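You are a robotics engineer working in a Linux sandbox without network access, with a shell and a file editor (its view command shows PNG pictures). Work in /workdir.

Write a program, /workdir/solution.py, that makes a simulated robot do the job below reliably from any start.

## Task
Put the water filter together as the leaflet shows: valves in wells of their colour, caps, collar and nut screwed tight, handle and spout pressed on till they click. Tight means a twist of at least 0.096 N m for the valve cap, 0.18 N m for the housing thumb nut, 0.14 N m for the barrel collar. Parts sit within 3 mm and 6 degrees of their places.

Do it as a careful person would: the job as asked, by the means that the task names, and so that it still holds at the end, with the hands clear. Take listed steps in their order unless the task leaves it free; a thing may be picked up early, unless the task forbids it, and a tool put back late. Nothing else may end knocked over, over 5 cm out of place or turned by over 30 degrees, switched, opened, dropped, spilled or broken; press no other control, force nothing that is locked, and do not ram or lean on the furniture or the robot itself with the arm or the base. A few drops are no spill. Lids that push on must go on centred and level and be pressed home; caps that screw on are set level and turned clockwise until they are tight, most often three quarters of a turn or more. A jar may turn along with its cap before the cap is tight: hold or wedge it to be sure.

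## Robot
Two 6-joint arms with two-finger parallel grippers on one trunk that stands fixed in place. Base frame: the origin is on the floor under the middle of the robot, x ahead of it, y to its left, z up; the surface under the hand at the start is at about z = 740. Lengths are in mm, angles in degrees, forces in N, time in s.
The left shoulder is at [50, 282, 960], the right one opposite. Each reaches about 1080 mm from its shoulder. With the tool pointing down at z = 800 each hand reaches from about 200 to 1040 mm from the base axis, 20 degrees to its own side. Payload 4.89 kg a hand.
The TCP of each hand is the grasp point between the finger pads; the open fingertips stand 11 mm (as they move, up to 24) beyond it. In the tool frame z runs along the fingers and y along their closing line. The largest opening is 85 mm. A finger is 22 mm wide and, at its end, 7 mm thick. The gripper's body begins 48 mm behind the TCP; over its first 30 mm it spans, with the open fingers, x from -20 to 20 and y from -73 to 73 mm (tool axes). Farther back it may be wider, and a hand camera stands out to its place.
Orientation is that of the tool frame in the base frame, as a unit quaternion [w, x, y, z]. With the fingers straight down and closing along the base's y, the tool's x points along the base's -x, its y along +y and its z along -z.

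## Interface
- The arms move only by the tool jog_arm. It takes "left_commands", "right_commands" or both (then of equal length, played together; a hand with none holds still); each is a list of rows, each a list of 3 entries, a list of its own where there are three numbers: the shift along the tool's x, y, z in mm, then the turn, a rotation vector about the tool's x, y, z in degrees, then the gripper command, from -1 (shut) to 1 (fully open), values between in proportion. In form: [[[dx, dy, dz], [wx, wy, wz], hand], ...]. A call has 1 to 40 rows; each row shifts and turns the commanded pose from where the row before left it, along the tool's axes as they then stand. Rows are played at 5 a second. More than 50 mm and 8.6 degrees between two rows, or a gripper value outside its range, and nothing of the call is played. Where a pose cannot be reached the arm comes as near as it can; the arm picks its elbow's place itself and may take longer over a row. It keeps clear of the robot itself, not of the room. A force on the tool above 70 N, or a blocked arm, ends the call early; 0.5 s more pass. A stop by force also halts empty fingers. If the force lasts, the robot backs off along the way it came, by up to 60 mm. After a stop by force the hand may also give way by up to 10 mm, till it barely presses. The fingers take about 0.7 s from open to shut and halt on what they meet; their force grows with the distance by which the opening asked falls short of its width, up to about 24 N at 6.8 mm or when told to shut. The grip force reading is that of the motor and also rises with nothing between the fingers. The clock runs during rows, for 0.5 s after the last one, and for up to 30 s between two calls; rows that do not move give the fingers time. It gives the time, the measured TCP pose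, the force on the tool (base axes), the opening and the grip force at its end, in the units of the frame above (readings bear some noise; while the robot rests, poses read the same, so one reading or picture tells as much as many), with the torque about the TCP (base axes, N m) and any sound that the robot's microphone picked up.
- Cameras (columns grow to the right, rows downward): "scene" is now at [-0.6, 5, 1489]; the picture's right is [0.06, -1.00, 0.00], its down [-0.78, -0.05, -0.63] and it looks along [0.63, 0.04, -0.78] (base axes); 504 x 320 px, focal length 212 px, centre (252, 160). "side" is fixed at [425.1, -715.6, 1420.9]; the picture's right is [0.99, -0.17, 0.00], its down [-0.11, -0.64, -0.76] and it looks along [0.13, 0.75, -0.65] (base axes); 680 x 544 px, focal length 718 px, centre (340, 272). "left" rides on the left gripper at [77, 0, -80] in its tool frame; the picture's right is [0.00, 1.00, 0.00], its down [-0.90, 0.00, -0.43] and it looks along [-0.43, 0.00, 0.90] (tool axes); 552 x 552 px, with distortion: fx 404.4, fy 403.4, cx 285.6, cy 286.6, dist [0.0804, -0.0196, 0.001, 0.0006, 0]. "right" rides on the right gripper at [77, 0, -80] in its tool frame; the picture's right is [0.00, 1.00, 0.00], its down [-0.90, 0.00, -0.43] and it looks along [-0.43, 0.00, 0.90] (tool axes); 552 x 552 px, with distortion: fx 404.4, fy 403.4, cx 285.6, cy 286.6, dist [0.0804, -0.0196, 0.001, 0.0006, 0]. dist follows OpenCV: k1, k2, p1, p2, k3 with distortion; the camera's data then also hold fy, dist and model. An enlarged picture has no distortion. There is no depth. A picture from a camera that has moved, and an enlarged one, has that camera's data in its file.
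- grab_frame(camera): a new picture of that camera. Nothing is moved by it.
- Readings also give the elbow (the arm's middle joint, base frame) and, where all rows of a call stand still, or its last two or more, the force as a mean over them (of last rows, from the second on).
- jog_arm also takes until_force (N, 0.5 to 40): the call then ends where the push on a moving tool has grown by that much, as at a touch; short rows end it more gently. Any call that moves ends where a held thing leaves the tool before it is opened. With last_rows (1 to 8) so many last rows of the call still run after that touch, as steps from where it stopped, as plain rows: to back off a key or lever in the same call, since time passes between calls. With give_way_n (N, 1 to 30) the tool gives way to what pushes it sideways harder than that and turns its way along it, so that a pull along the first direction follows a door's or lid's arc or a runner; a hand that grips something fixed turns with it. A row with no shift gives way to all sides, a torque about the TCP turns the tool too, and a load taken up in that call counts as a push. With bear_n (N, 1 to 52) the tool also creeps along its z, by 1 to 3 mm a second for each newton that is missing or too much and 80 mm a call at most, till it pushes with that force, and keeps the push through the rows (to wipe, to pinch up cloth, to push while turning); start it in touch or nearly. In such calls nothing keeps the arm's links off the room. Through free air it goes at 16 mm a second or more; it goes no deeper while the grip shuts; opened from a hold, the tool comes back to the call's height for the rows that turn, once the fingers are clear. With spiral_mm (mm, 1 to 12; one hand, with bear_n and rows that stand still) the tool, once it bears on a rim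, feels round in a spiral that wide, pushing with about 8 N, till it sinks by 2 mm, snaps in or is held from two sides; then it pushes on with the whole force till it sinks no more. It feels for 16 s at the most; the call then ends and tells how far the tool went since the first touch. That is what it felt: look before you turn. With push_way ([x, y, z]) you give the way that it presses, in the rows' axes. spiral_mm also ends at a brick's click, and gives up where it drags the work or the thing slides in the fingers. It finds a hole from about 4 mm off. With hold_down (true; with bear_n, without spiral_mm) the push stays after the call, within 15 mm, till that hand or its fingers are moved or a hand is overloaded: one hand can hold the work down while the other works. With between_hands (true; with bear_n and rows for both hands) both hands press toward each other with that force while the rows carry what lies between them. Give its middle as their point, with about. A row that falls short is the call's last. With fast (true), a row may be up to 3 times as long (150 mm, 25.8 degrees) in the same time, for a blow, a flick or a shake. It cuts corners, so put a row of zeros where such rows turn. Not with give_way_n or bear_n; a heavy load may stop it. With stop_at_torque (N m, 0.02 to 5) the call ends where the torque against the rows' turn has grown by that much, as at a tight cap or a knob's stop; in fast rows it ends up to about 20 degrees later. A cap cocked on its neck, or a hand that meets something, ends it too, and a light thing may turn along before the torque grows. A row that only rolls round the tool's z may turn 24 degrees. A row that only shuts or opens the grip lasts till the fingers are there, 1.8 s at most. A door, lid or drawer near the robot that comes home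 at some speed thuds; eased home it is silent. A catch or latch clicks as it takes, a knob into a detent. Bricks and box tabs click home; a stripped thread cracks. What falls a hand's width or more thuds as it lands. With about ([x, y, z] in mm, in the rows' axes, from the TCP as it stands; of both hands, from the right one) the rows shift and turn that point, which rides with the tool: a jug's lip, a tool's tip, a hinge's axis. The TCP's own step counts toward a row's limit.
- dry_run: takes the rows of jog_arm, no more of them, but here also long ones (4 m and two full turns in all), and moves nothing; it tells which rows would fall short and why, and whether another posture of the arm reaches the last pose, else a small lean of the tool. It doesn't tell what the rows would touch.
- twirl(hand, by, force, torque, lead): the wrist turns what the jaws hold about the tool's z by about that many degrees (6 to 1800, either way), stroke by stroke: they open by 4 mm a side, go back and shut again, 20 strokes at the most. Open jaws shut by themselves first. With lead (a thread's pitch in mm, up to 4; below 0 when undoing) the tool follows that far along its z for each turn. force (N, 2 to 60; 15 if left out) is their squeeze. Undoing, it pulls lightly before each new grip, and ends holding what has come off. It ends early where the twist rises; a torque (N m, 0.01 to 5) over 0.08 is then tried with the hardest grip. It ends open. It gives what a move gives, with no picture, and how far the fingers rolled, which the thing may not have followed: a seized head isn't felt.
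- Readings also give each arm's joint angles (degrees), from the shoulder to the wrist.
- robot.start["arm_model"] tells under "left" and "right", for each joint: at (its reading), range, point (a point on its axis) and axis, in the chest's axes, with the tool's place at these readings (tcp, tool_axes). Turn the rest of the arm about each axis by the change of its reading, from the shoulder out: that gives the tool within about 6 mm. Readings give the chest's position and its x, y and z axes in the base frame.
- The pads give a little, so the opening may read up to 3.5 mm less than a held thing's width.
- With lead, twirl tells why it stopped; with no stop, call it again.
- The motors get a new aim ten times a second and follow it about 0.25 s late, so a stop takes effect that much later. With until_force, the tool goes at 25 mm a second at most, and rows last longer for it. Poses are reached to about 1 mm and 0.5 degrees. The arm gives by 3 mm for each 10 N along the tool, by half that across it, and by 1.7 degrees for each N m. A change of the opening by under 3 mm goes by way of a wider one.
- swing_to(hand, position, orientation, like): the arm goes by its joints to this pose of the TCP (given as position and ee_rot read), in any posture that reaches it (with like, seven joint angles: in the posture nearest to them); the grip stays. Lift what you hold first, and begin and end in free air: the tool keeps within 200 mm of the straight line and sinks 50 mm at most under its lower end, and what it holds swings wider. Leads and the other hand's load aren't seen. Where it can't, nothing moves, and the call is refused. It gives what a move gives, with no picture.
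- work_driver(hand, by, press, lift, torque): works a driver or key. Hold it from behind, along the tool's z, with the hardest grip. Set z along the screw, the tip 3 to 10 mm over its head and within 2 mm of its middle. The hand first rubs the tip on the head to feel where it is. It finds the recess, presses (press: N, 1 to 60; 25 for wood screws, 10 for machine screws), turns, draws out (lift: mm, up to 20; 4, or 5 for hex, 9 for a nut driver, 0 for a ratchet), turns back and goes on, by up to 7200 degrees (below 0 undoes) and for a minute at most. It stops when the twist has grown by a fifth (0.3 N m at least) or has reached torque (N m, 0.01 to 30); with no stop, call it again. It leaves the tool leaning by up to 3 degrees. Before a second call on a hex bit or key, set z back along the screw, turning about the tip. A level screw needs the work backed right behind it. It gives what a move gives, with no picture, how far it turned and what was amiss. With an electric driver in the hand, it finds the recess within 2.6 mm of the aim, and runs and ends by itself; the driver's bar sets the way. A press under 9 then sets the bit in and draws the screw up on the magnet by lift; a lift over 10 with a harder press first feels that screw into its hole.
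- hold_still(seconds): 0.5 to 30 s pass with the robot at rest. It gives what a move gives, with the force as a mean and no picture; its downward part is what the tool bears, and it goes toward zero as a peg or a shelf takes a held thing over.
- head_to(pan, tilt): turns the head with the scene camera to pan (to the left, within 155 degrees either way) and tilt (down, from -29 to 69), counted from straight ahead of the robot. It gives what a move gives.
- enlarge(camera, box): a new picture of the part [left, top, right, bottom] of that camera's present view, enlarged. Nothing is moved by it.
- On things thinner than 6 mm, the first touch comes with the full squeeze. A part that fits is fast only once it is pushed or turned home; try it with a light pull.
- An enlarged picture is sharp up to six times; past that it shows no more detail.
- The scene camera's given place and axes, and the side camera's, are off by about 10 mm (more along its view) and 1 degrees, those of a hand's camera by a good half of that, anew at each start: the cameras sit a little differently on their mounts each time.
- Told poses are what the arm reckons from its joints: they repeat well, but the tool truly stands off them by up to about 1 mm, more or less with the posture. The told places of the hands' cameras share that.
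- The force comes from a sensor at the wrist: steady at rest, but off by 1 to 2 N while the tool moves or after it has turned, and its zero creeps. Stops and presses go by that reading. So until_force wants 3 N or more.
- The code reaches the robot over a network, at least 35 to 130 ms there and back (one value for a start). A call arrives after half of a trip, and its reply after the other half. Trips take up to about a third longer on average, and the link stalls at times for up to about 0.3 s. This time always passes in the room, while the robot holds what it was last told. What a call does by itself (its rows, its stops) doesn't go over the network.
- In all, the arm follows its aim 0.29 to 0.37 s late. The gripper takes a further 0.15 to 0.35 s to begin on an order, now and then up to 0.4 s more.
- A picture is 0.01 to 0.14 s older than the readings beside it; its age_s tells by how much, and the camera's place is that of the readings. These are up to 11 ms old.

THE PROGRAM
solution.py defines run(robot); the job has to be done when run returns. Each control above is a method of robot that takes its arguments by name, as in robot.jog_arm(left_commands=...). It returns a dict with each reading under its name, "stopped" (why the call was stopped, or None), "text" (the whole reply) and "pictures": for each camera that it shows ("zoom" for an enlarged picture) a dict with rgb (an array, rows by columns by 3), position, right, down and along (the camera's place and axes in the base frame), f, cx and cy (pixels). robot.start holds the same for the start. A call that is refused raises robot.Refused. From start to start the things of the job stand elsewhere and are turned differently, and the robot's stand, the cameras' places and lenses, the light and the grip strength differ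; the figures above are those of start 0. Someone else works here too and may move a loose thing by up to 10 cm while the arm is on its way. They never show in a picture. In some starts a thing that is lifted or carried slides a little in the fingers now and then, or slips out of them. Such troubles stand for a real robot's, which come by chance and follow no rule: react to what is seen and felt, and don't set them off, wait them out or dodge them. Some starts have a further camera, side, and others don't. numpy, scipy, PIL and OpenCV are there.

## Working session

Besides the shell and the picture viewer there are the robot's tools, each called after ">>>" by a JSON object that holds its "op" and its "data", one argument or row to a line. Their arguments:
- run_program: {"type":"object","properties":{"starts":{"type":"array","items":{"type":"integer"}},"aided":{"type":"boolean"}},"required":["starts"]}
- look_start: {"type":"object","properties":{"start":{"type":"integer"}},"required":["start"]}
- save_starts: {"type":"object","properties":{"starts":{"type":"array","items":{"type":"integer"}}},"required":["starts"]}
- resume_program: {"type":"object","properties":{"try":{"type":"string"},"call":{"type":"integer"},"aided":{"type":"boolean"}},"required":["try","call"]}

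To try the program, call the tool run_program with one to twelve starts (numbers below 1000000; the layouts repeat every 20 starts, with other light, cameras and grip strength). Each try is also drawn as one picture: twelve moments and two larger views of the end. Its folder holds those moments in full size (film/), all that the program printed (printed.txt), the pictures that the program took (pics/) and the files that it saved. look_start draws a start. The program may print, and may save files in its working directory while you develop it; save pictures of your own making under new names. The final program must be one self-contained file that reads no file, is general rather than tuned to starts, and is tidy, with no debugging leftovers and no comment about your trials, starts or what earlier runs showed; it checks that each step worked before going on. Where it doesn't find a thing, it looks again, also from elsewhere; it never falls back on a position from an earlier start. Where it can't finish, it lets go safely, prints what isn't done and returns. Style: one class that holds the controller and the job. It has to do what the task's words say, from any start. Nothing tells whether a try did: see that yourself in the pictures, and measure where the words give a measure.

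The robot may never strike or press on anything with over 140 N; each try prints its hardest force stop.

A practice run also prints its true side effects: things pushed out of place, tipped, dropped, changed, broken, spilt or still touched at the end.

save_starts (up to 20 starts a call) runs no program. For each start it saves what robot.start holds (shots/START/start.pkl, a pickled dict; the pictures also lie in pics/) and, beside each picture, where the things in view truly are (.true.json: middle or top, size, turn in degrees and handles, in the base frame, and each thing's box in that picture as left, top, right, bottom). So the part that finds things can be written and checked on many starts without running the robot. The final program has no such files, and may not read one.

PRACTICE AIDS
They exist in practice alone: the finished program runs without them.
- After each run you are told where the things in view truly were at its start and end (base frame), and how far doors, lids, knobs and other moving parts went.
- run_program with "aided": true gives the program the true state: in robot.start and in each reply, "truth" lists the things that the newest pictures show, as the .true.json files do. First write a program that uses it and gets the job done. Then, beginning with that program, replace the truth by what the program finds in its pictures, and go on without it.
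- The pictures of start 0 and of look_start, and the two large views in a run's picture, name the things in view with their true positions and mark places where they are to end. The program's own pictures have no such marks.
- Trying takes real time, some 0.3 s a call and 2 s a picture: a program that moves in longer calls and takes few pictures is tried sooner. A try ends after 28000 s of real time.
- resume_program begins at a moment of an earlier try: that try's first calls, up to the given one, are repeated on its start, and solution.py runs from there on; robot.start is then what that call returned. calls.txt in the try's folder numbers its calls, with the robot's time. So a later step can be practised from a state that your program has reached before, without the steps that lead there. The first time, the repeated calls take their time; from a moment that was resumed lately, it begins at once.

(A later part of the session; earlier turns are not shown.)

```bash
cd /workdir && cat src/c_edges.py src/c_hand.py
```

```text
# ---------------------------------------------------------------- fitting shapes to pictures


def make_view(picture):
    """A picture freed of distortion, with the place that its camera is told to have."""
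    rgb = np.asarray(picture["rgb"], np.float32)
    free = np.ones(rgb.shape[:2], np.uint8)
    f, cx, cy = picture["f"], picture["cx"] - 0.5, picture["cy"] - 0.5
    if picture.get("dist") is not None:
        lens = np.array([[f, 0, cx], [0, picture.get("fy", f), cy], [0, 0, 1]])
        ideal = np.array([[f, 0, cx], [0, f, cy], [0, 0, 1]])
        maps = cv2.initUndistortRectifyMap(lens, np.array(picture["dist"], float), None, ideal,
                                           rgb.shape[1::-1], cv2.CV_32FC1)
        rgb = cv2.remap(rgb, *maps, cv2.INTER_CUBIC, borderMode=cv2.BORDER_REPLICATE).clip(0, 255)
        free = cv2.remap(free, *maps, cv2.INTER_NEAREST)
    axes = Rotation.from_matrix(np.c_[picture["right"], picture["down"], picture["along"]]).as_matrix()
    told = frame(picture["position"], axes)
    return Bag(rgb=rgb, f=f, centre=np.array([cx, cy]), told=told, pose=told, free=free)


def project(view, points):
    """Pixels of points given in the camera's frame."""
    return view.centre + view.f * points[..., :2] / np.maximum(points[..., 2:], 1.0)


def scale(view, place):
    """Pixels to a millimetre at a place."""
    return view.f / np.linalg.norm(place - view.pose[:3, 3])


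def lookup(image, pixels, smooth=True):
    """Values of an image at pixels of any array shape; zero outside of it."""
    flat = pixels.reshape(-1, 2).astype(np.float32)
    grid = np.resize(flat, (len(flat) // 1024 + 1, 1024, 2))
    found = cv2.remap(image, grid, None, cv2.INTER_LINEAR if smooth else cv2.INTER_NEAREST)
    return found.reshape((-1,) + image.shape[2:])[:len(flat)].reshape(pixels.shape[:-1] + image.shape[2:])


def unhidden(shape, points, eye):
    """Which points are not behind a turned body of the shape, seen from the eye."""
    cones = [(x, *a, *b) for x, profile in shape.lathes + shape.hiders for a, b in zip(profile, profile[1:])]
    x, r0, z0, r1, z1 = np.array(cones, float).T
    z1 = np.where(z1 == z0, z0 + 1e-3, z1)
    ray = unit(eye - points)
    px, py, pz = points[:, :1] - x, points[:, 1:2], points[:, 2:]
    dx, dy, dz = ray[:, :1], ray[:, 1:2], ray[:, 2:]
    slope = (r1 - r0) / (z1 - z0)
    radius = r0 + slope * (pz - z0)
    a = dx ** 2 + dy ** 2 - (slope * dz) ** 2 + 1e-12
    b = px * dx + py * dy - radius * slope * dz
    square = b ** 2 - a * (px ** 2 + py ** 2 - radius ** 2)
    hit = np.zeros(square.shape, bool)
    for sign in (-1, 1):
        way = (-b + sign * np.sqrt(np.maximum(square, 0))) / a
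        share = (pz + way * dz - z0) / (z1 - z0)
        hit |= (square > 0) & (way > 0.3) & (share >= 0) & (share <= 1)
    return ~hit.any(1)


def outline(shape, eye, spacing):
    """Points and directions of the edges that a shape shows to an eye, in the shape's frame."""
    points, ways = [], []
    for x, profile in shape.lathes:
        for r, z in set(profile):
            if r > 0:
                angle = np.linspace(0, 2 * np.pi, max(12, int(6.3 * r / spacing)), endpoint=False)
                points.append(np.c_[x + r * np.cos(angle), r * np.sin(angle), z + 0 * angle])
                ways.append(np.c_[-np.sin(angle), np.cos(angle), 0 * angle])
        far, bearing = np.hypot(eye[0] - x, eye[1]), np.arctan2(eye[1], eye[0] - x)
        for (r0, z0), (r1, z1) in zip(profile, profile[1:]):
            level = r0 + (r1 - r0) * (eye[2] - z0) / max(z1 - z0, 1e-6)
            if z1 - z0 > 2 and abs(level) < far:
                for angle in bearing + np.arccos(level / far) * np.array([-1, 1]):
                    low, high = (np.array([x + r * np.cos(angle), r * np.sin(angle), z])
                                 for r, z in ((r0, z0), (r1, z1)))
                    count = max(1, int((z1 - z0) * far / np.hypot(far, eye[2] - z0) / spacing))
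                    points.append(low + np.outer((np.arange(count) + 0.5) / count, high - low))
                    ways.append(np.tile(unit(high - low), (count, 1)))
    for radius, path in shape.tubes:
        middle, way = (path[1:] + path[:-1]) / 2, unit(np.diff(path, axis=0))
        side = radius * unit(np.cross(way, eye - middle))
        points += [middle + side, middle - side]
        ways += [way, way]
    points, ways = np.vstack(points), np.vstack(ways)
    seen = unhidden(shape, points, eye)
    return points[seen], ways[seen]


def edges_in(view, shape, pose):
    """Visible edge points of a shape at a pose in the camera's frame, their pixels and normals."""
    eye = inverse(pose)[:3, 3]
    points, ways = outline(shape, eye, max(0.7, 1.5 * np.linalg.norm(eye) / view.f))
    pixels = project(view, carry(pose, points))
    along = unit(project(view, carry(pose, points + 0.1 * ways)) - pixels)
    inside = ((pixels > 5) & (pixels < np.array(view.free.shape[::-1]) - 6)).all(1)
    keep = inside & (lookup(view.free, pixels, False) > 0)
    return Bag(points=points[keep], pixels=pixels[keep], normals=along[keep][:, ::-1] * [1, -1],
               share=keep.mean() if len(keep) else 0.0)


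def contrast(before, after):
    """Strength of the step between two colours, weighted up in the dark."""
    return np.linalg.norm(after - before, axis=-1) / np.sqrt((after + before).mean(-1) / 2 + 12)


def crossings(view, edges, reach):
    """Offsets along each normal of the four strongest steps in colour (far off where there is none)."""
    offsets = np.arange(-reach - 1.5, reach + 1.6, 0.5)
    line = edges.pixels[:, None] + offsets[:, None] * edges.normals[:, None]
    beside = edges.normals[:, None, ::-1] * [1, -1]
    colour = sum(lookup(view.rgb, line + k * beside) for k in (-1.2, 0, 1.2)) / 3
    power = contrast(colour[:, :-4], colour[:, 4:])
    left, middle, right = power[:, :-2], power[:, 1:-1], power[:, 2:]
    around = cv2.dilate(middle, np.ones((1, 11), np.uint8))
    peak = (middle >= left) & (middle > right) & (middle > 1.0) & (middle > 0.3 * around)
    place = offsets[3:-3] + 0.25 * (left - right) / np.minimum(left - 2 * middle + right, -1e-6)
    best = np.argsort(-middle * peak, axis=1)[:, :4]
    return (np.take_along_axis(np.where(peak, place, 99.0), best, 1),
            np.take_along_axis(np.minimum(middle / 3.0, 1.0), best, 1))


def fit(sights, start, leeway, reaches=(4, 2.5), mean=None):
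    """Parameters that lay the shapes' edges on the pictures' edges.

    Each sight is (view, shape, function from the parameters to the shape's pose in the camera's
    frame). Leeway is how far each parameter may be expected to lie from its mean.
    """
    x, leeway = np.array(start, float), np.array(leeway, float)
    mean = x.copy() if mean is None else np.array(mean, float)
    result = Bag(x=x, match=0.0, share=0.0, count=0)
    for reach in reaches:
        slopes, places, powers, shares = [], [], [], []
        for view, shape, pose_of in sights:
            edges = edges_in(view, shape, pose_of(x))
            shares.append(edges.share)
            if len(edges.points) < 8:
                continue
            moved = [project(view, carry(pose_of(x + 0.01 * e), edges.points)) for e in np.eye(len(x))]
            slopes.append(np.stack([((m - edges.pixels) * edges.normals).sum(1) / 0.01 for m in moved], 1))
            place, power = crossings(view, edges, reach)
            places.append(place)
            powers.append(power)
        if not slopes:
            return result
        slope, place, power = np.vstack(slopes), np.vstack(places), np.vstack(powers)
        change, rows = np.zeros(len(x)), np.arange(len(slope))
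        for width in np.geomspace(reach / 2, 0.5, 8):
            miss = place - (slope @ change)[:, None]
            weights = power / (1 + (miss / width) ** 2) ** 2
            pick = weights.argmax(1)
            weight = 2.0 * weights[rows, pick]
            normal = slope.T @ (slope * weight[:, None]) + np.diag(leeway ** -2)
            change = np.linalg.solve(normal, slope.T @ (weight * place[rows, pick]) + (mean - x) / leeway ** 2)
        x = x + change
        result = Bag(x=x, match=float((np.abs(miss).min(1) < 0.9).mean()), share=float(np.mean(shares)),
                     count=len(miss))
    return result


def refine(views, shape, pose, leeway, reach=3.0):
    """The pose near a given one that fits the views best.

    Leeway gives the shifts and the turns about the base axes that may be expected, reach how far
    (mm) the edges may lie off.
    """
    pivot = carry(pose, shape.middle)

    def moved(x):
        return frame(pivot + x[:3], spin(x[3:])) @ frame(-pivot) @ pose

    widest = max(4.0, reach * max(scale(view, pivot) for view in views))
    result = fit([(view, shape, lambda x, eye=inverse(view.pose): eye @ moved(x)) for view in views], np.zeros(6),
                 np.maximum(leeway, 1e-3), np.geomspace(widest, 2.5, 2 + int(np.log2(widest / 3))))
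    result.pose = moved(result.x)
    return result


def slide(view, shape, pose, shifts, blur=1.3):
    """Score and pose of that shift of a shape which the picture's edges bear out best."""
    eye = inverse(view.pose)
    edges = edges_in(view, shape, eye @ frame(shifts.mean(0)) @ pose)
    if len(edges.points) < 12:
        return 0.0, pose
    some = slice(None, None, len(edges.points) // 150 + 1)
    pixels = project(view, carry(eye @ pose, edges.points[some]) + (shifts @ eye[:3, :3].T)[:, None])
    side = max(1.3, blur * scale(view, pose[:3, 3])) * edges.normals[some]
    power = contrast(lookup(view.rgb, pixels - side), lookup(view.rgb, pixels + side))
    scores = (power ** 2 / (power ** 2 + 5.0)).mean(1)
    return float(scores.max()), frame(shifts[scores.argmax()]) @ pose


def cover(view, pose, *hulls):
    """Mask of the pixels covered by convex bodies, each given by its points in a frame."""
    mask = np.zeros_like(view.free)
    for points in hulls:
        pixels = project(view, carry(inverse(view.pose) @ pose, points)).clip(-9999, 9999)
        cv2.fillConvexPoly(mask, cv2.convexHull(pixels.round().astype(np.int32)), 1)
    return mask


def silhouette(view, shape, pose, flats=True):
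    """Mask of the pixels that the turned bodies of a shape cover, with or without their flat rings."""
    return cover(view, pose, *(np.vstack([circle(r, 32) + (x, 0, z) for r, z in (a, b)])
                               for x, profile in shape.lathes for a, b in zip(profile, profile[1:])
                               if flats or a[1] != b[1]))


# ---------------------------------------------------------------- the hands

ARMS = {"left": (60.0, 420.0), "right": (60.0, -420.0)}
SHOULDER = 960.0
WRIST = 242.0
DOWN = np.diag([-1.0, 1.0, -1.0])


def tool(position, yaw, pitch=0.0):
    """A pose with the fingers down; at no yaw the hand's camera is on the robot's side."""
    return frame(position, spin((0, 0, yaw)) @ spin((0, pitch, 0)) @ DOWN)


def tips(width):
    """How far the fingertips stand beyond the TCP at an opening."""
    return np.sqrt(57.15 ** 2 - (width / 2 - 5.5) ** 2) - 32.95


def finger(width):
    """Level slices (x from, x to, y from, y to, z) of the finger on the tool's +y side."""
    pad, tip = width / 2, tips(width)
    return [(-11, 11, pad, pad + 8, tip), (-11, 11, pad, pad + 14, tip - 18), (-14, 14, pad, pad + 23, tip - 33),
            (-19, 19, max(pad - 8, 0), pad + 32, tip - 44), (-20, 20, 0, max(pad + 33, 56), tip - 62)]


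@cache
def hand_points(width):
    """Points on the undersides of the gripper and of its camera, in the tool frame."""
    slices = finger(width) + [(-20, 20, 0, 73, -55), (-38, 38, 0, 45, -78), (60, 105, 0, 25, -73),
                              (-55, 60, 0, 30, -85), (-55, 55, 0, 45, -130), (-60, 60, 0, 60, -180)]
    half = np.vstack([lattice(np.linspace(x0, x1, int((x1 - x0) / 6) + 2),
                              np.linspace(y0, y1, int((y1 - y0) / 6) + 2), [z]) for x0, x1, y0, y1, z in slices])
    return np.vstack([half, half * (1, -1, 1)])


def finger_hulls(width):
    """Convex bodies that make up both fingers, in the tool frame."""
    corners = [lattice((x0 - 1.5, x1 + 1.5), (y0 - 0.5, y1 + 1.5), [z + 1.5]) for x0, x1, y0, y1, z in finger(width)]
    return [np.vstack(pair) * (1, side, 1) for side in (1, -1) for pair in zip(corners, corners[1:])]


def easy_yaw(hand, place):
    """The yaw at which the wrist's last joint is in the middle of its range."""
    x, y = ARMS[hand]
    lean = np.arcsin(min(1.0, 134 / gap(place, ARMS[hand])))
    return np.degrees(np.arctan2(place[1] - y, place[0] - x) + np.sign(y) * lean)


def bearing_of(hand, pose):
    """A tool pose as position, lean and yaw, the yaw counted within the range of the wrist."""
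    along = pose[:3, 2]
    lean = unit(np.cross((0, 0, -1), along)) * np.degrees(np.arccos(np.clip(-along[2], -1, 1)))
    easy = easy_yaw(hand, pose[:3, 3] - WRIST * along)
    return np.r_[pose[:3, 3], lean, easy + wrap(heading(spin(-lean) @ pose[:3, :3] @ DOWN) - easy)]


def wrist_joints(hand, pose):
    """Places of the wrist's three joints, from the hand inward."""
    last = pose[:3, 3] - WRIST * pose[:3, 2]
    across = spin((0, 0, easy_yaw(hand, last)))[:, 1]
    middle = last - 100 * unit(np.cross(pose[:3, 2], across))
    return np.array([last, middle, middle + 130 * np.sign(ARMS[hand][1]) * across])


def wrist_turn(hand, pose):
    """How far the wrist's last joint is from the middle of its range, counted anticlockwise from above."""
    last, middle, _ = wrist_joints(hand, pose)
    x, y, _ = (middle - last) @ pose[:3, :3]
    return np.degrees(np.arctan2(y, x))


def wrist_points(hand, pose):
    return np.vstack(wrist_joints(hand, pose)[:, None] + lattice(spread(50, 25), spread(50, 25), [-65]))


def arm_points(hand, pose, width):
    """Points on the undersides of the hand and of the wrist at a pose."""
    return np.vstack([carry(pose, hand_points(round(width))), wrist_points(hand, pose)])


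def reaches(hand, pose):
    """Whether an arm can take a pose: neither folded nor stretched too far, clear of the trunk and the other arm."""
    joints, side = wrist_joints(hand, pose), np.sign(ARMS[hand][1])
    return (156 < np.linalg.norm(joints[2] - (*ARMS[hand], SHOULDER)) < 808 and abs(wrist_turn(hand, pose)) < 169
            and min(*side * joints[:, 1], side * pose[1, 3]) > -280 and gap(pose[:3, 3], ARMS[other(hand)]) > 330
            and min(*joints[:, 0], carry(pose, hand_points(85))[:, 0].min()) > 138 and max(side * joints[:, 1]) < 780)


def between(hand, poses, stride, turn=18.0):
    """Poses along a chain of poses, at most a stride (mm) and a turn (degrees) apart, eased at both ends."""
    marks = np.array([bearing_of(hand, pose) for pose in poses])
    change = np.diff(marks, axis=0)
    lengths = np.maximum(np.linalg.norm(change[:, :3], axis=1) / stride, np.linalg.norm(change[:, 3:], axis=1) / turn)
    along = np.r_[0, np.cumsum(lengths + 1e-6)]
    shares = np.cumsum([0, 0.5] + [1] * int(along[-1]) + [0.5])
    stops = np.array([np.interp(shares / shares[-1] * along[-1], along, column) for column in marks.T]).T
    return [frame(stop[:3], spin(stop[3:6]) @ spin((0, 0, stop[6])) @ DOWN) for stop in stops]


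def rolling(angle, advance, pace):
    """Rows that roll the tool about its z, by at most pace degrees each, while it advances."""
    count = int(abs(angle) / pace) + 1
    return [((0, 0, advance / count), (0, 0, angle / count))] * count


def other(hand):
    return "left" if hand == "right" else "right"


def top_grasps(kind, pose):
    """The grasps from above in which a standing part is fitted."""
    on_stand = abs(pose[2, 3] - TABLE - kind.foot) < 2
    for pitch in (0, 5, -5):
        height = (kind.hold if on_stand else max(kind.hold, 1.2)) + 0.2 * abs(pitch)
        for yaw in heading(pose) + 180 + np.array([0, 12, -12]) if kind.shape.tubes else range(0, 360, 10):
            yield tool(carry(pose, (0, 0, height)), yaw, pitch) @ frame((0, 0, -tips(kind.width)))


def way_out(grasp):
    """The direction along the pads that is nearest to straight up."""
    return unit((0, 0, 1) - grasp[2, 1] * grasp[:3, 1])


def squared(held):
    """A part's pose in the hand once the pads have turned it to lie flat on them."""
    axis = held[:3, 2]
    goal = unit(axis * ((0, 1, 0) if abs(axis[1]) > 0.7 else (1, 0, 1)))
    return frame((0, 0, 12), spin(np.degrees(np.cross(axis, goal)))) @ frame((0, 0, -12)) @ held


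def resting_pitch(kind, held):
    """The pitch of the hand at which a held part is as near to upright as it can be set down."""
    x, y, z = held[:3, 2]
    pitches = wrap(np.array([0, kind.lies[0][0], -kind.lies[0][0], 180]) - np.degrees(np.arctan2(-x, -z)))
    return next((pitch for pitch in pitches if -44 < pitch < 55 and abs(y) < 0.7), 0.0)


def spans(kind):
    """Ways to span a part, across or end to end: axes whose y is the closing line, width, and points to cover."""
    profile = kind.shape.lathes[0][1]
    for (r0, z0), (r1, z1) in zip(profile, profile[1:]):
        for turn in range(0, 360, 15) if z1 - z0 > 4 and abs(r1 - r0) < 0.4 else []:
            yield spin((0, 0, turn)), r0 + r1, lattice([0], [0], np.arange(z0, z1))
    length = max(z for r, z in profile if r > 0.55 * kind.radius)
    rim = max(r for r, z in profile if z < profile[0][1] + 1) - 1
    for turn in (90, -90) if length < 72 else []:
        yield spin((turn, 0, 0)), length, circle(rim, int(5 * rim)) + (0, 0, length / 2)


def pinches(kind, pose, axes, width, patch):
    """Places of the TCP, and their costs, at which the pads of a hand with given axes cover a patch of a part."""
    held = frame(axes=axes.T @ pose[:3, :3])
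    patch, body = carry(held, patch), carry(held, skin(kind.shape))
    low, high = patch.min(0), patch.max(0)
    ends = lattice(np.linspace(low[0] - 7, high[0] + 7, 15), [low[1]], np.linspace(low[2] + 2, high[2] + 12, 50))
    x, _, z = np.moveaxis(patch - ends[:, None], 2, 0)
    inside = np.minimum(11 - np.abs(x), -z)
    costs = 6 * np.maximum(1 - (inside > 1).sum(1) / min(len(patch), 16), 0) + np.maximum(6 - inside.max(1), 0)
    x, y, z = np.moveaxis(body - ends[:, None], 2, 0)
    in_fingers = (np.abs(x) < 13) & (np.abs(y) > width / 2 + 1.2) & (z < 1.5)
    in_palm = z < -38 - 1.2 * np.clip(np.abs(x) - 22, 0, 35)

    def over_floor(turn):
        corner = np.abs(turn[2, :2]) @ (11, width / 2 + 8)
        return carry(turn, ends)[:, 2] - corner - extent(kind, turn @ held)[0] - 1.5

    drop = np.maximum(-over_floor(tool((0, 0, 0), 0, resting_pitch(kind, held))), 0)
    costs += 0.5 * drop * kind.height / kind.radius
    costs[(in_fingers | in_palm).any(1) | (inside.max(1) < 2) | (over_floor(frame(axes=axes)) < 0)] = np.inf
    columns = costs.reshape(15, 50)
    chosen = np.unique(50 * np.arange(15) + [columns.argmin(1), np.isfinite(columns).argmax(1)])
    chosen = chosen[np.isfinite(costs[chosen])]
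    return pose[:3, 3] + (ends[chosen] - (0, 0, tips(width))) @ axes.T, costs[chosen]


def any_grasps(kind, pose):
    """All sorts of grasps of a part: the pose that it is taken to have, the hand's axes, width, places and costs."""
    for each in [pose] + [end_for_end(kind, pose)] * (kind.even and tilt_of(pose) > 45):
        level = spin((0, 0, aim_of(each))) @ spin((0, tilt_of(each), 0))
        for turn, width, patch in spans(kind):
            for angle in range(0, 360, 10):
                axes = level @ turn @ spin((0, angle, 0)) @ DOWN
                if tilt_of(axes) > 124 and abs(axes[2, 1]) < 0.6:
                    places, costs = pinches(kind, each, axes, width, patch)
                    if len(places):
                        yield each, axes, width, places, costs
```

```bash
cd /workdir && cat src/d_find.py
```

```text
# ---------------------------------------------------------------- finding things


def tints(view):
    """Log ratios of red to green and of green to blue, and log brightness."""
    logs = np.log(cv2.GaussianBlur(view.rgb, (0, 0), 0.9) + 8)
    return np.dstack([logs[..., 0] - logs[..., 1], logs[..., 1] - logs[..., 2], logs.max(2)])


def wood_tint(view):
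    """The commonest brownish tint of a picture."""
    values = tints(view)[::3, ::3].reshape(-1, 3)
    values = values[values[:, 2] >= np.percentile(values[:, 2], 50)]
    counts, reds, greens = np.histogram2d(values[:, 0], values[:, 1], 24, [(0.03, 0.27), (0.18, 0.46)])
    i, j = np.unravel_index(cv2.blur(counts, (3, 3)).argmax(), counts.shape)
    off = np.abs(values[:, :2] - (reds[i], greens[j])).max(1)
    return np.median(values[off <= off.min() + 0.04], axis=0)


def colours(view, wood):
    """Masks of the colours that the job's things have, judged against the table's wood."""
    red, green, light = np.moveaxis(tints(view) - wood, 2, 0)
    masks = {
        "wood": (np.abs(red - 0.01) < 0.06) & (np.abs(green - 0.01) < 0.08) & (light > -0.9),
        "red": (red > 0.45) & (green < 0.22),
        "orange": (red > 0.36) & (green > 0.28),
        "yellow": (red < 0.33) & (green > 0.35),
        "teal": (red < -0.5) & (green > -0.42),
        "blue": (red < -0.25) & (green < -0.5),
        "black": (np.abs(red + 0.1) < 0.12) & (green < -0.1) & (light < -0.6),
        "pale": (np.abs(red + 0.1) < 0.08) & (green < -0.09) & (light > -0.45),
    }
    return {name: mask.astype(np.uint8) & view.free for name, mask in masks.items()}


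CELL = 3.0
CORNER = np.array([60.0, -810.0])
CELLS = (380, 540)
GROUND = lattice(*(CORNER[i] + CELL * np.arange(CELLS[i]) for i in (0, 1)), [TABLE]).reshape(*CELLS, 3)


def cells(points):
    """Where places lie on a chart of the table, as its pixels."""
    return ((np.asarray(points)[..., :2] - CORNER) / CELL)[..., ::-1]


def disc(radius):
    return cv2.getStructuringElement(cv2.MORPH_ELLIPSE, (2 * int(radius / CELL) + 1,) * 2)


def chart_table(views):
    """What covers the table, its stretch in front of the leaflet, the leaflet's heights and the table's far edge."""
    bare = sum(lookup(view.colours["wood"], project(view, carry(inverse(view.pose), GROUND)), False) for view in views)
    covered = cv2.medianBlur(np.uint8(bare == 0), 5)
    table = 1 - cv2.morphologyEx(cv2.medianBlur(covered, 13), cv2.MORPH_OPEN, np.ones((41, 41), np.uint8))
    near, far = (median_filter(mask.argmax(0), 81) for mask in (table, (table == 0) & (table.cumsum(0) > 20)))
    rows = np.arange(CELLS[0])[:, None]
    return Bag(covered=covered, usable=np.uint8((rows >= near) & (rows < far)), edge=GROUND[far.max(), 0, 0],
               leaflet=np.float32(np.clip(2 * CELL * (rows - far + 1), 0, 270) * (far > 0)))


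def guess_base(chart):
    """The two poses of the base, end for end, that fit the likeliest oblong on the chart."""
    covered, best = chart.covered.astype(np.float32), (-np.inf, None)
    around = lattice(spread(170, CELL), spread(170, CELL), [0])
    for yaw in range(0, 180, 2):
        x, y, _ = np.abs(around @ spin((0, 0, yaw))).T
        inside = (x < 146) & (y < 39)
        border = (x < 161) & (y < 54) & ~inside
        pattern = (inside / inside.sum() - border / border.sum()).reshape(len(spread(170, CELL)), -1)
        _, score, _, (column, row) = cv2.minMaxLoc(cv2.filter2D(covered, -1, pattern))
        if score > best[0]:
            best = score, [upright(*GROUND[row, column], yaw + turn) for turn in (0, 180)]
    return best[1]


def stands(kind, foot):
    """The poses in which a part stands upright at a height over the table."""
    return [upright(0, 0, TABLE + foot, yaw) for yaw in range(0, 360, 10 if kind.shape.tubes else 360)]


def falls(kind):
    """The poses in which a part may come to rest on the table."""
    tilted = [frame(axes=spin((0, 0, yaw)) @ spin((0, tilt, 0)) @ spin((0, 0, roll)))
              for tilt, roll in kind.lies for yaw in range(0, 360, 8)]
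    return stands(kind, 0) + [on_table(kind, pose) for pose in (frame(axes=DOWN), *tilted)]


def seeing(views, kind, pose):
    """The views that have a part's middle in sight."""
    middle = carry(pose, [kind.shape.middle])
    return [view for view in views if lookup(view.free, project(view, carry(inverse(view.pose), middle)), False)[0]]


def refine_part(views, kind, pose, leeway, reach=3.0):
    """Refines a part's pose; one with a tube is tried at several turns, as the gleams on a tube mislead."""
    turns = sorted(spread(15, 2.5), key=abs) if kind.shape.tubes else [0]
    return max((refine(views, kind.shape, pose @ upright(0, 0, 0, turn), leeway, reach) for turn in turns),
               key=lambda found: found.match)


def judge(views, kind, pose, leeway, reach=5.0, body=None):
    """A part's fit near a pose; its match allows for each view's small error and needs the part's colour."""
    views, body = seeing(views, kind, pose) or views, body or kind.shape
    found = refine(views, body, pose, leeway, reach)
    masks = [silhouette(view, kind.shape, found.pose) & view.free for view in views]
    tinted = sum((view.colours[kind.colour] & mask).sum() for view, mask in zip(views, masks)) / max(1, np.sum(masks))
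    weight = min(1.0, tinted / (0.15 if kind.colour == "pale" else 0.4), found.share / 0.5)
    if weight * found.match > 0.15:
        singles = [refine([view], body, found.pose, (1, 1, 0, 0, 0, 0), 1) for view in views]
        found.match = np.average([each.match if np.linalg.norm(each.x) < 1.5 else found.match for each in singles],
                                 weights=[each.count + 1 for each in singles])
    found.match *= weight
    return found


def patches(view, kind, chart, base):
    """Masks of where a part may show: by its colour over the table, and by being unlike the deck over that."""
    plane = inverse(view.pose) @ frame(GROUND[0, 0], CELL * np.eye(3)[:, [1, 0, 2]])
    lens = np.array([[view.f, 0, view.centre[0]], [0, view.f, view.centre[1]], [0, 0, 1]])
    table = cv2.warpPerspective(chart.usable, lens @ plane[:3, [0, 1, 3]], view.free.shape[::-1])
    deck, tint = cover(view, base, PLATE[1::2] * (0.99, 0.95, 1)) & view.free, tints(view)
    odd = np.abs(tint - np.median(tint[deck > 0], axis=0)) @ (2, 2, 1) > 0.45 if deck.any() else deck
    coloured = view.colours[kind.colour]
    return coloured & table & (1 - cover(view, base, PLATE)), coloured & deck & odd


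def guesses(view, mask, kind, poses):
    """Those of some poses that fit best, shifted onto each patch of a mask."""
    eye, turn, span = view.pose[:3, 3], view.pose[:3, :3], spread(kind.radius + kind.height / 2, 1.5)
    shifts = lattice(span, span, [0])
    _, _, stats, middles = cv2.connectedComponentsWithStats(cv2.medianBlur(mask, 3))
    for area, middle in zip(stats[1:, 4], middles[1:]):
        ray = unit(turn @ np.r_[(middle - view.centre) / view.f, 1])
        tried = []
        for rest in poses:
            centre = carry(rest, kind.shape.middle)
            place = eye + ray * (centre[2] - eye[2]) / ray[2]
            if 0.35 * kind.radius ** 2 < area / scale(view, place) ** 2 * (ray @ turn[:, 2]) ** 3 < 9000:
                axis = np.outer(spread(kind.shape.middle[2], 5), rest[:3, 2])
                miss = np.linalg.norm(np.cross(shifts, ray)[:, None] + np.cross(axis, ray), axis=2).min(1)
                tried.append(slide(view, kind.shape, frame(place - centre) @ rest, shifts[miss < kind.radius + 4]))
        yield from (pose for _, pose in sorted(tried, key=lambda pair: -pair[0])[:1 + len(tried) // 30])


def find_standing(views, kind, chart, base):
    """Fits of a kind of part, standing as it is laid out, to the patches of its colour."""
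    fits = []
    for view in views:
        for pose in guesses(view, view.colours[kind.colour], kind, stands(kind, kind.foot)):
            x, y, _ = np.abs(carry(inverse(base), pose[:3, 3]))
            known = any(np.allclose(pose, other.pose, atol=np.array([0.2, 0.2, 0.2, 2.5])) for other in fits)
            if not known and lookup(chart.usable, cells([pose[:3, 3]]), False)[0] and (x > 146 or y > 40):
                fits.append(judge(views, kind, pose, (3, 3, 0, 0, 0, 5)))
    return fits


def find_strayed(views, kind, chart, base):
    """Fits of a kind of part in any pose, on the table or on something low, the best first."""
    fits = []
    for view in views:
        for mask in patches(view, kind, chart, base):
            for pose in guesses(view, mask, kind, falls(kind)):
                sight = view.pose[:3, 3] - carry(pose, kind.shape.middle)
                fits += [judge(views, kind, frame(sight * lift / sight[2]) @ pose, (3, 3, 3, 4, 4, 4))
                         for lift in (0, DECK / 2, DECK)]
    return sorted(fits, key=lambda found: -found.match)


def right_way_round(views, kind, found):
    """A fit or the same end for end, whichever explains more edges; of an even part, the more upright one."""
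    fits = [judge(views, kind, pose, (3, 3, 3, 4, 4, 4)) for pose in (found.pose, end_for_end(kind, found.pose))]
    return max(fits, key=lambda each: -tilt_of(each.pose) if kind.even else each.count * (each.match - 0.3))


def settled(kind, pose):
    """A measured pose, set plumb and onto the table or the deck where it nearly is so."""
    middle, axis = carry(pose, kind.shape.middle), pose[:3, 2]
    if abs(axis[2]) > np.cos(np.radians(4)):
        pose = frame(middle, spin(np.degrees(np.cross(axis, (0, 0, axis[2]))))) @ frame(-middle) @ pose
    miss = min((TABLE + floor - extent(kind, pose)[0] for floor in (0, DECK)), key=abs)
    return raised(pose, miss * (abs(miss) < 2.5))
```

```bash
cd /workdir && sed -n 1,360p src/e_job.py
```

```text
# ---------------------------------------------------------------- the job

STILL = ((0, 0, 0), (0, 0, 0))
HIGH = TABLE + 215
BEARING = 2.5
DETOUR = 40.0
SHIFTS = (0, 0, 45, -45, 90, 20, -70)


class Mishap(Exception):
    """Something did not go as planned."""


def cheapest(plans):
    return min(plans, key=lambda plan: plan.cost, default=Bag(cost=np.inf))


class FilterJob:
    """Drives the robot through the leaflet."""

    def __init__(self, robot):
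        self.robot = robot
        self.now = dict(robot.start)
        self.lens = {hand: make_view(robot.start["pictures"][hand]) for hand in ARMS}
        self.mount = {hand: inverse(self.pose(hand)) @ self.lens[hand].told for hand in ARMS}
        self.opening = dict.fromkeys(ARMS, 85.0)
        self.held = dict.fromkeys(ARMS)
        self.wood, self.calibrated = {}, set()
        self.chart = self.base = None
        self.things, self.done, self.sounds, self.failed = [], [], [], []

    # ------------------------------------------------------------ moving

    def call(self, name, **arguments):
        try:
            reply = getattr(self.robot, name)(**arguments)
        except self.robot.Refused as refusal:
            raise Mishap(f"{name} was refused: {refusal}") from refusal
        self.now.update(reply)
        self.sounds += [line for line in reply["text"].splitlines() if line.startswith("heard")]
        return reply

    def pose(self, hand):
        w, x, y, z = self.now[f"{hand}_ee_rot"]
        return frame(self.now[f"{hand}_position"], Rotation.from_quat([x, y, z, w]).as_matrix())

    def width(self, hand):
        return self.now[f"{hand}_gripper_width"]

    def jog(self, hand, rows, **options):
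        """Plays rows of (shift, turn) or (shift, turn, opening) and sees to it that a held part is still there."""
        commands = []
        for shift, turn, *opening in rows:
            self.opening[hand] = min(85.0, *opening or [self.opening[hand]])
            commands.append([[*map(float, shift)], [*map(float, turn)], float(self.opening[hand] / 42.5 - 1)])
        for first in range(0, len(commands), 40):
            reply = self.call("jog_arm", **{f"{hand}_commands": commands[first:first + 40]}, **options)
            held = self.held[hand]
            if held and (self.width(hand) < 0.5 * held.width or "left the tool" in (reply["stopped"] or "")):
                self.held[hand] = None
                raise Mishap(f"the {held.name} slipped out of the fingers")
            if reply["stopped"]:
                break
        return reply

    def move(self, hand, *goals, stride=45.0, **options):
        way = between(hand, [self.pose(hand), *goals], stride)
        links = [inverse(a) @ b for a, b in zip(way, way[1:])]
        rows = [(link[:3, 3], turn_of(link[:3, :3])) for link in links]
        if max(np.linalg.norm(turn) for _, turn in rows) > 8.5:
            options["fast"] = True
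        reply = self.jog(hand, rows + [STILL], **options)
        if reply["stopped"] or np.linalg.norm(self.pose(hand)[:3, 3] - goals[-1][:3, 3]) > 12:
            raise Mishap(f"the {hand} hand did not get to its place ({reply['stopped'] or 'out of reach'})")

    def grip(self, hand, opening):
        self.jog(hand, [(*STILL, opening)])

    def bodies(self, without=None):
        """Shapes and poses of the base with what is on it, and of the loose parts."""
        return [(assembly(self.done), self.base)] + [(KINDS[thing.name].shape, thing.pose)
                                                     for thing in self.things if thing is not without]

    def heights(self, without=None):
        """A chart of heights: stands and unknown things count as low, the base and the parts are drawn in."""
        heights = np.float32(12 * self.chart.covered * self.chart.usable)
        plate = cv2.convexHull(cells(carry(self.base, PLATE)).round().astype(np.int32))
        cv2.polylines(heights, [plate], True, 0, 6)
        if without and extent(KINDS[without.name], without.pose)[0] < TABLE + 2:
            for point, radius in zip(*rings(KINDS[without.name].shape)):
                stamp(heights, carry(without.pose, point), radius + 6, 0)
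        cv2.fillConvexPoly(heights, plate, DECK)
        posts = [(carry(self.base, (x, 0, 19)), 6) for x in (-149, -155)]
        for body, pose in self.bodies(without):
            posts += [(carry(pose, point) + (0, 0, r * np.hypot(*pose[:2, 2])), r) for point, r in zip(*rings(body))]
        for place, radius in sorted(posts, key=lambda post: post[0][2]):
            stamp(heights, place, radius, place[2] - TABLE)
        return TABLE + np.maximum(heights, self.chart.leaflet)

    def travel(self, hand, goal):
        """Goes to a pose over whatever stands in between, around the leaflet if that is lower."""
        self.park(other(hand))
        start, held, width = self.pose(hand), self.held[hand], max(self.width(hand), self.opening[hand])
        load = carry(held.pose, bulk(KINDS[held.name], 5)) if held else np.zeros((0, 3))
        heights = cv2.dilate(self.heights(), disc(12))
        near, far = sorted((start, goal), key=lambda pose: pose[0, 3])
        ways = []
        for corner in ([], [frame((near[0, 3], *far[1:3, 3]), far[:3, :3])]):
            way = between(hand, [at_height(pose, 0) for pose in (start, *corner, goal)], 12, 6)
            spots = np.array([np.vstack([arm_points(hand, pose, width), carry(pose, load)]) for pose in way])
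            floor = (np.maximum(lookup(heights, cells(spots), False) + 20, TABLE + 50) - spots[..., 2]).max(1)
            floor = np.maximum.accumulate(np.maximum(floor, start[2, 3] if held else HIGH))
            floor = np.r_[floor[2:], floor[-1], floor[-1]]
            ways.append((floor[-1] + 40 * len(corner), [at_height(pose, z) for pose, z in zip(way, floor)]))
        self.move(hand, *min(ways, key=lambda way: way[0])[1], goal, stride=25 if held else 45)

    def soar(self, hand, goal):
        """Goes to a pose that is above everything on the table."""
        start = self.pose(hand)
        back = min(0.0, 780 / gap(start[:3, 3], ARMS[hand]) - 1) * (start[:2, 3] - ARMS[hand])
        self.move(hand, at_height(start, max(start[2, 3], HIGH)),
                  tool((*start[:2, 3] + back, goal[2, 3]), bearing_of(hand, start)[6]), goal)

    def park(self, hand):
        place = (400, 1.15 * ARMS[hand][1], TABLE + 350)
        if np.linalg.norm(self.pose(hand)[:3, 3] - place) > 20:
            self.soar(hand, tool(place, 0))

    def let_go(self, hand):
        """Opens the fingers a little and draws the hand back and up."""
        self.held[hand] = None
        self.grip(hand, self.width(hand) + (14 if self.opening[hand] == 0 else 0))
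        back = self.pose(hand) @ frame((0, 0, -45))
        self.move(hand, back, at_height(back, max(HIGH + 10, back[2, 3])), stride=25)

    # ------------------------------------------------------------ looking

    def see(self, hand, points=None):
        """A view from a hand's camera, enlarged to some points if these are given."""
        if points is None:
            picture = self.call("grab_frame", camera=hand)["pictures"][hand]
        else:
            pixels = project(self.lens[hand], carry(inverse(self.pose(hand) @ self.mount[hand]), points))
            full = np.array(self.lens[hand].free.shape[::-1]) - 1
            side = int(np.clip(np.ptp(pixels, axis=0).max(), 100, full.min()))
            left, top = np.clip((pixels.min(0) + pixels.max(0) - side) / 2, 0, full - side).astype(int).tolist()
            picture = self.call("enlarge", camera=hand, box=[left, top, left + side, top + side])["pictures"]["zoom"]
        view = make_view(picture)
        view.hand, view.tool = hand, self.pose(hand)
        view.pose = view.tool @ self.mount[hand]
        view.free &= 1 - cover(view, view.tool, *finger_hulls(self.width(hand)))
        if hand in self.wood:
            view.colours = colours(view, self.wood[hand])
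        return view

    def sweep(self, shift):
        """Pictures of the whole table from above."""
        views = []
        for hand in ARMS:
            self.park(other(hand))
            mine = []
            for x, y, pitch in ((700, 370, 14), (700, 90, 14), (450, 90, 25), (450, 370, 25)):
                place = (x - abs(shift), np.sign(ARMS[hand][1]) * (y + shift), TABLE + 350)
                self.soar(hand, tool(place, 0, pitch - abs(shift) / 6))
                mine.append(self.see(hand))
            self.wood[hand] = np.median([wood_tint(view) for view in mine], axis=0)
            for view in mine:
                view.colours = colours(view, self.wood[hand])
            views += mine
        return views

    def surround(self, points):
        """Enlarged views of some points from all sides."""
        place, views = points.mean(0), []
        hand = min(ARMS, key=lambda hand: gap(place, ARMS[hand]))
        self.opening[hand], margins = 85.0, self.margins()
        for turn in (-135, -45, 45, 135):
            pose = tool((*place[:2], HIGH + 20), easy_yaw(hand, place) + turn) @ frame((50, 0, 0))
            if self.clears(hand, pose, margins) and not self.crowding(pose, 85, margins):
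                self.travel(hand, pose)
                views.append(self.see(hand, points))
        return views

    def spot_base(self, view, guess):
        """The base's fit in one view, within a finger's width of a guess."""
        body, span = assembly(self.done), spread(28, 2)
        tried = [slide(view, body, guess @ upright(0, 0, 0, yaw), lattice(span, span, spread(16, 4)), 2)
                 for yaw in spread(4, 2)]
        return refine([view], body, max(tried, key=lambda pair: pair[0])[1], (5, 5, 5, 0, 0, 3), 6)

    def find_base(self, views):
        body, places = assembly(self.done), guess_base(chart_table(views)) + [self.base] * (self.base is not None)
        fits = [self.spot_base(view, guess) for guess in places for view in views
                if edges_in(view, body, inverse(view.pose) @ guess).share > 0.6]
        best = max(fits, key=lambda found: found.match, default=None)
        if not best or best.match < 0.35:
            raise Mishap("the filter base was not seen")
        self.base = at_height(best.pose, TABLE)
        if len(self.calibrated) == len(ARMS):
            self.base = refine(views, body, self.base, (3, 3, 0, 0, 0, 2)).pose

    def calibrate(self, hand):
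        """Measures how the hand's camera really sits, from pictures of the base taken all round it."""
        self.park(other(hand))
        place = self.base[:2, 3]
        self.soar(hand, tool((*place, TABLE + 320), easy_yaw(hand, place), 20))
        views = [self.see(hand)]
        for yaw, height in ((80, 190), (0, 190), (-80, 190), (-80, 310)):
            self.move(hand, tool((*place, TABLE + height), yaw))
            views.append(self.see(hand))
        self.solve_mount(hand, views)
        self.calibrated.add(hand)

    def solve_mount(self, hand, views):
        body, seen = assembly([]), [self.spot_base(view, self.base).pose for view in views]
        rough = np.linalg.lstsq(np.vstack([np.c_[-view.pose[:3, :3], np.eye(3, 2)] for view in views]),
                                np.hstack([pose[:3, 3] - (0, 0, TABLE) for pose in seen]), rcond=None)[0]

        def sight(view):
            return view, body, lambda x: inverse(view.pose @ frame(x[:3], spin(x[3:6]))) @ upright(*x[6:])

        found = fit([sight(view) for view in views], [*rough[:3], 0, 0, 0, *rough[3:], TABLE, heading(seen[2])],
                    [5, 5, 5, 1, 1, 1, 6, 6, 0.01, 2], (14, 10, 8, 6, 4, 3, 2.5))
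        if found.match < 0.5:
            raise Mishap(f"the {hand} camera could not be measured")
        self.mount[hand] = self.mount[hand] @ frame(found.x[:3], spin(found.x[3:6]))
        self.base = upright(*found.x[6:])

    def missing(self):
        """Names of the parts that are still to be fitted and whose places are not known."""
        names = [one.name for one in STEPS[len(self.done):]]
        for thing in self.things:
            names.remove(thing.name)
        return names

    def take_stock(self, views):
        """Lists the parts as they are laid out."""
        fits = [(name, found) for name in KINDS for found in find_standing(views, KINDS[name], self.chart, self.base)]
        for name, found in sorted(fits, key=lambda pair: -pair[1].match):
            apart = all(gap(found.pose[:3, 3], thing.pose[:3, 3]) > 15 for thing in self.things)
            if found.match > 0.45 and apart and name in self.missing():
                self.things.append(Bag(name=name, pose=found.pose))

    def keep_unmoved(self, views):
        """Forgets the parts that are no longer seen in their places."""
        fits = [judge(views, KINDS[thing.name], thing.pose, (1, 1, 0, 0, 0, 1), 2) for thing in self.things]
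        self.things = [thing for thing, found in zip(self.things, fits)
                       if found.match > 0.42 and np.linalg.norm(found.x[:2]) < 2.5]

    def look_on_site(self, one):
        """Lists a step's part if it sits anywhere between the top of its site and its seat."""
        kind, fits = one.kind, []
        views = self.surround(np.vstack([carry(self.site(one, level), bulk(kind, margin=5))
                                         for level in (one.seat, one.top)]))
        for level in np.arange(one.seat, one.top + 3, 3) if views else []:
            body = Bag(**{**vars(kind.shape), "hiders": [
                (x - SITES[one.site][0], [(r, z - DECK - level) for r, z in profile])
                for x, profile in assembly(self.done).lathes]})
            fits.append(judge(views, kind, self.site(one, level), (1.5, 1.5, 2, 3, 3, 3), 3, body))
        best = max(fits, key=lambda found: found.match, default=None)
        if best and best.match > 0.4:
            self.things.append(Bag(name=one.name, pose=best.pose))

    def unexplained(self, view):
        """A view with the known things masked out."""
        solid, whole = (np.uint8(sum(silhouette(view, *body, flats) for body in self.bodies()) == 0)
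                        for flats in (False, True))
        left = {name: mask & cv2.erode(whole, np.ones((5, 5))) for name, mask in view.colours.items()}
        return Bag(**{**vars(view), "free": view.free & solid, "colours": left})

    def examine(self, name, pose):
        """Looks closely at what may be a part, and lists it if it is one."""
        kind = KINDS[name]
        views = [self.unexplained(view) for view in self.surround(carry(pose, bulk(kind, margin=25)))]
        if not views:
            return False
        best = max([judge(views, kind, pose, (3, 3, 3, 4, 4, 4)), *find_strayed(views, kind, self.chart, self.base)],
                   key=lambda found: found.match)
        if best.match > 0.38:
            self.things.append(Bag(name=name, pose=settled(kind, right_way_round(views, kind, best).pose)))
        return best.match > 0.38

    def search(self, views, name):
        """Looks for a part that has been moved or has fallen, among what the known things do not explain."""
        kind, tried = KINDS[name], []
        for found in find_strayed([self.unexplained(view) for view in views], kind, self.chart, self.base):
            middle = carry(found.pose, kind.shape.middle)
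            if found.match > 0.2 and len(tried) < 3 and all(gap(middle, place) > 30 for place in tried):
                tried.append(middle)
                if self.examine(name, found.pose):
                    return

    def survey(self, one, shift):
        """Finds the base and all parts that are still loose; a part in a hand is put down on the way."""
        views = self.sweep(shift)
        self.find_base(views)
        for hand in ("right", "left"):
            if hand not in self.calibrated:
                self.calibrate(hand)
        for view in views:
            view.pose = view.tool @ self.mount[view.hand]
        first, self.chart = self.chart is None, chart_table(views)
        if first:
            self.take_stock(views)
        else:
            self.keep_unmoved(views)
        for hand in ARMS:
            if self.held[hand]:
                self.set_aside(hand)
        if one.name in self.missing():
            self.look_on_site(one)
        for name in self.missing():
            self.search(views, name)

    def check_scene(self, view):
        """Makes sure that nothing in view has been moved."""
        for body, pose in self.bodies():
            mask = silhouette(view, body, pose)
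            if mask.any() and view.colours["wood"][mask > 0].mean() > 0.85:
                found = refine([view], body, pose, (1, 1, 0, 0, 0, 0))
                if found.share > 0.95 and found.match < 0.2:
                    raise Mishap("something is no longer where it was")

    def site(self, one, height):
        """The pose of a step's part with its bottom at a height over the deck."""
        return self.base @ frame((SITES[one.site][0], 0, DECK + height))

    def on_site(self, one, pose):
        return gap(pose[:3, 3], self.site(one, 0)[:3, 3]) < 8 and tilt_of(pose) < 15

    # ------------------------------------------------------------ fetching

    def margins(self, without=None):
        """The chart of heights as it is, and grown by a little, by more and by much."""
        heights = self.heights(without)
        return [cv2.dilate(heights, disc(side)) + top for side, top in ((0, 0), (3, 1), (9, 3), (21, 6))]

    def crowding(self, pose, opening, margins, shifts=(0, 0, 0)):
        """How much of the hand would be in things, or close to them, at a pose or at some shifts of it."""
        spots = carry(pose, hand_points(round(opening))) + np.asarray(shifts)[..., None, :]
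        return sum(weight * np.clip(lookup(chart, cells(spots), False) - spots[..., 2], 0, 5).sum(-1)
                   for chart, weight in zip(margins, (2, 0.5, 0.1, 0.01)))

    def clears(self, hand, pose, margins):
        """Whether an arm can come down to a pose with its wrist clear of all things and of a wall behind the table."""
        wrist = wrist_points(hand, pose)
        return (reaches(hand, pose) and reaches(hand, at_height(pose, max(pose[2, 3], HIGH)))
                and (lookup(margins[-1], cells(wrist), False) + 8 < wrist[:, 2]).all()
                and max(*wrist[:, 0] + 30, carry(pose, hand_points(85))[:, 0].max() + 15) < self.chart.edge)

    def plan(self, one, thing, pose, grasp, width, slack, cost, margins):
        """A grasp as a plan for each hand that can take it; one like a grasp that has failed costs more."""
        site = self.site(one, 230)[:3, 3]
        cost += sum(60 for failed in self.failed if gap(failed[:3, 3], grasp[:3, 3]) < 20
                    and np.linalg.norm(turn_of(failed[:3, :3].T @ grasp[:3, :3])) < 28)
        for hand in ARMS:
            if self.clears(hand, grasp, margins):
                effort = max(gap(grasp[:3, 3], ARMS[hand]), gap(site, ARMS[hand])) / 100
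                yield Bag(cost=cost + effort + abs(wrist_turn(hand, grasp)) / 300, hand=hand, thing=thing, pose=pose,
                          grasp=grasp, width=width, opening=min(width + slack, 85.0))
```

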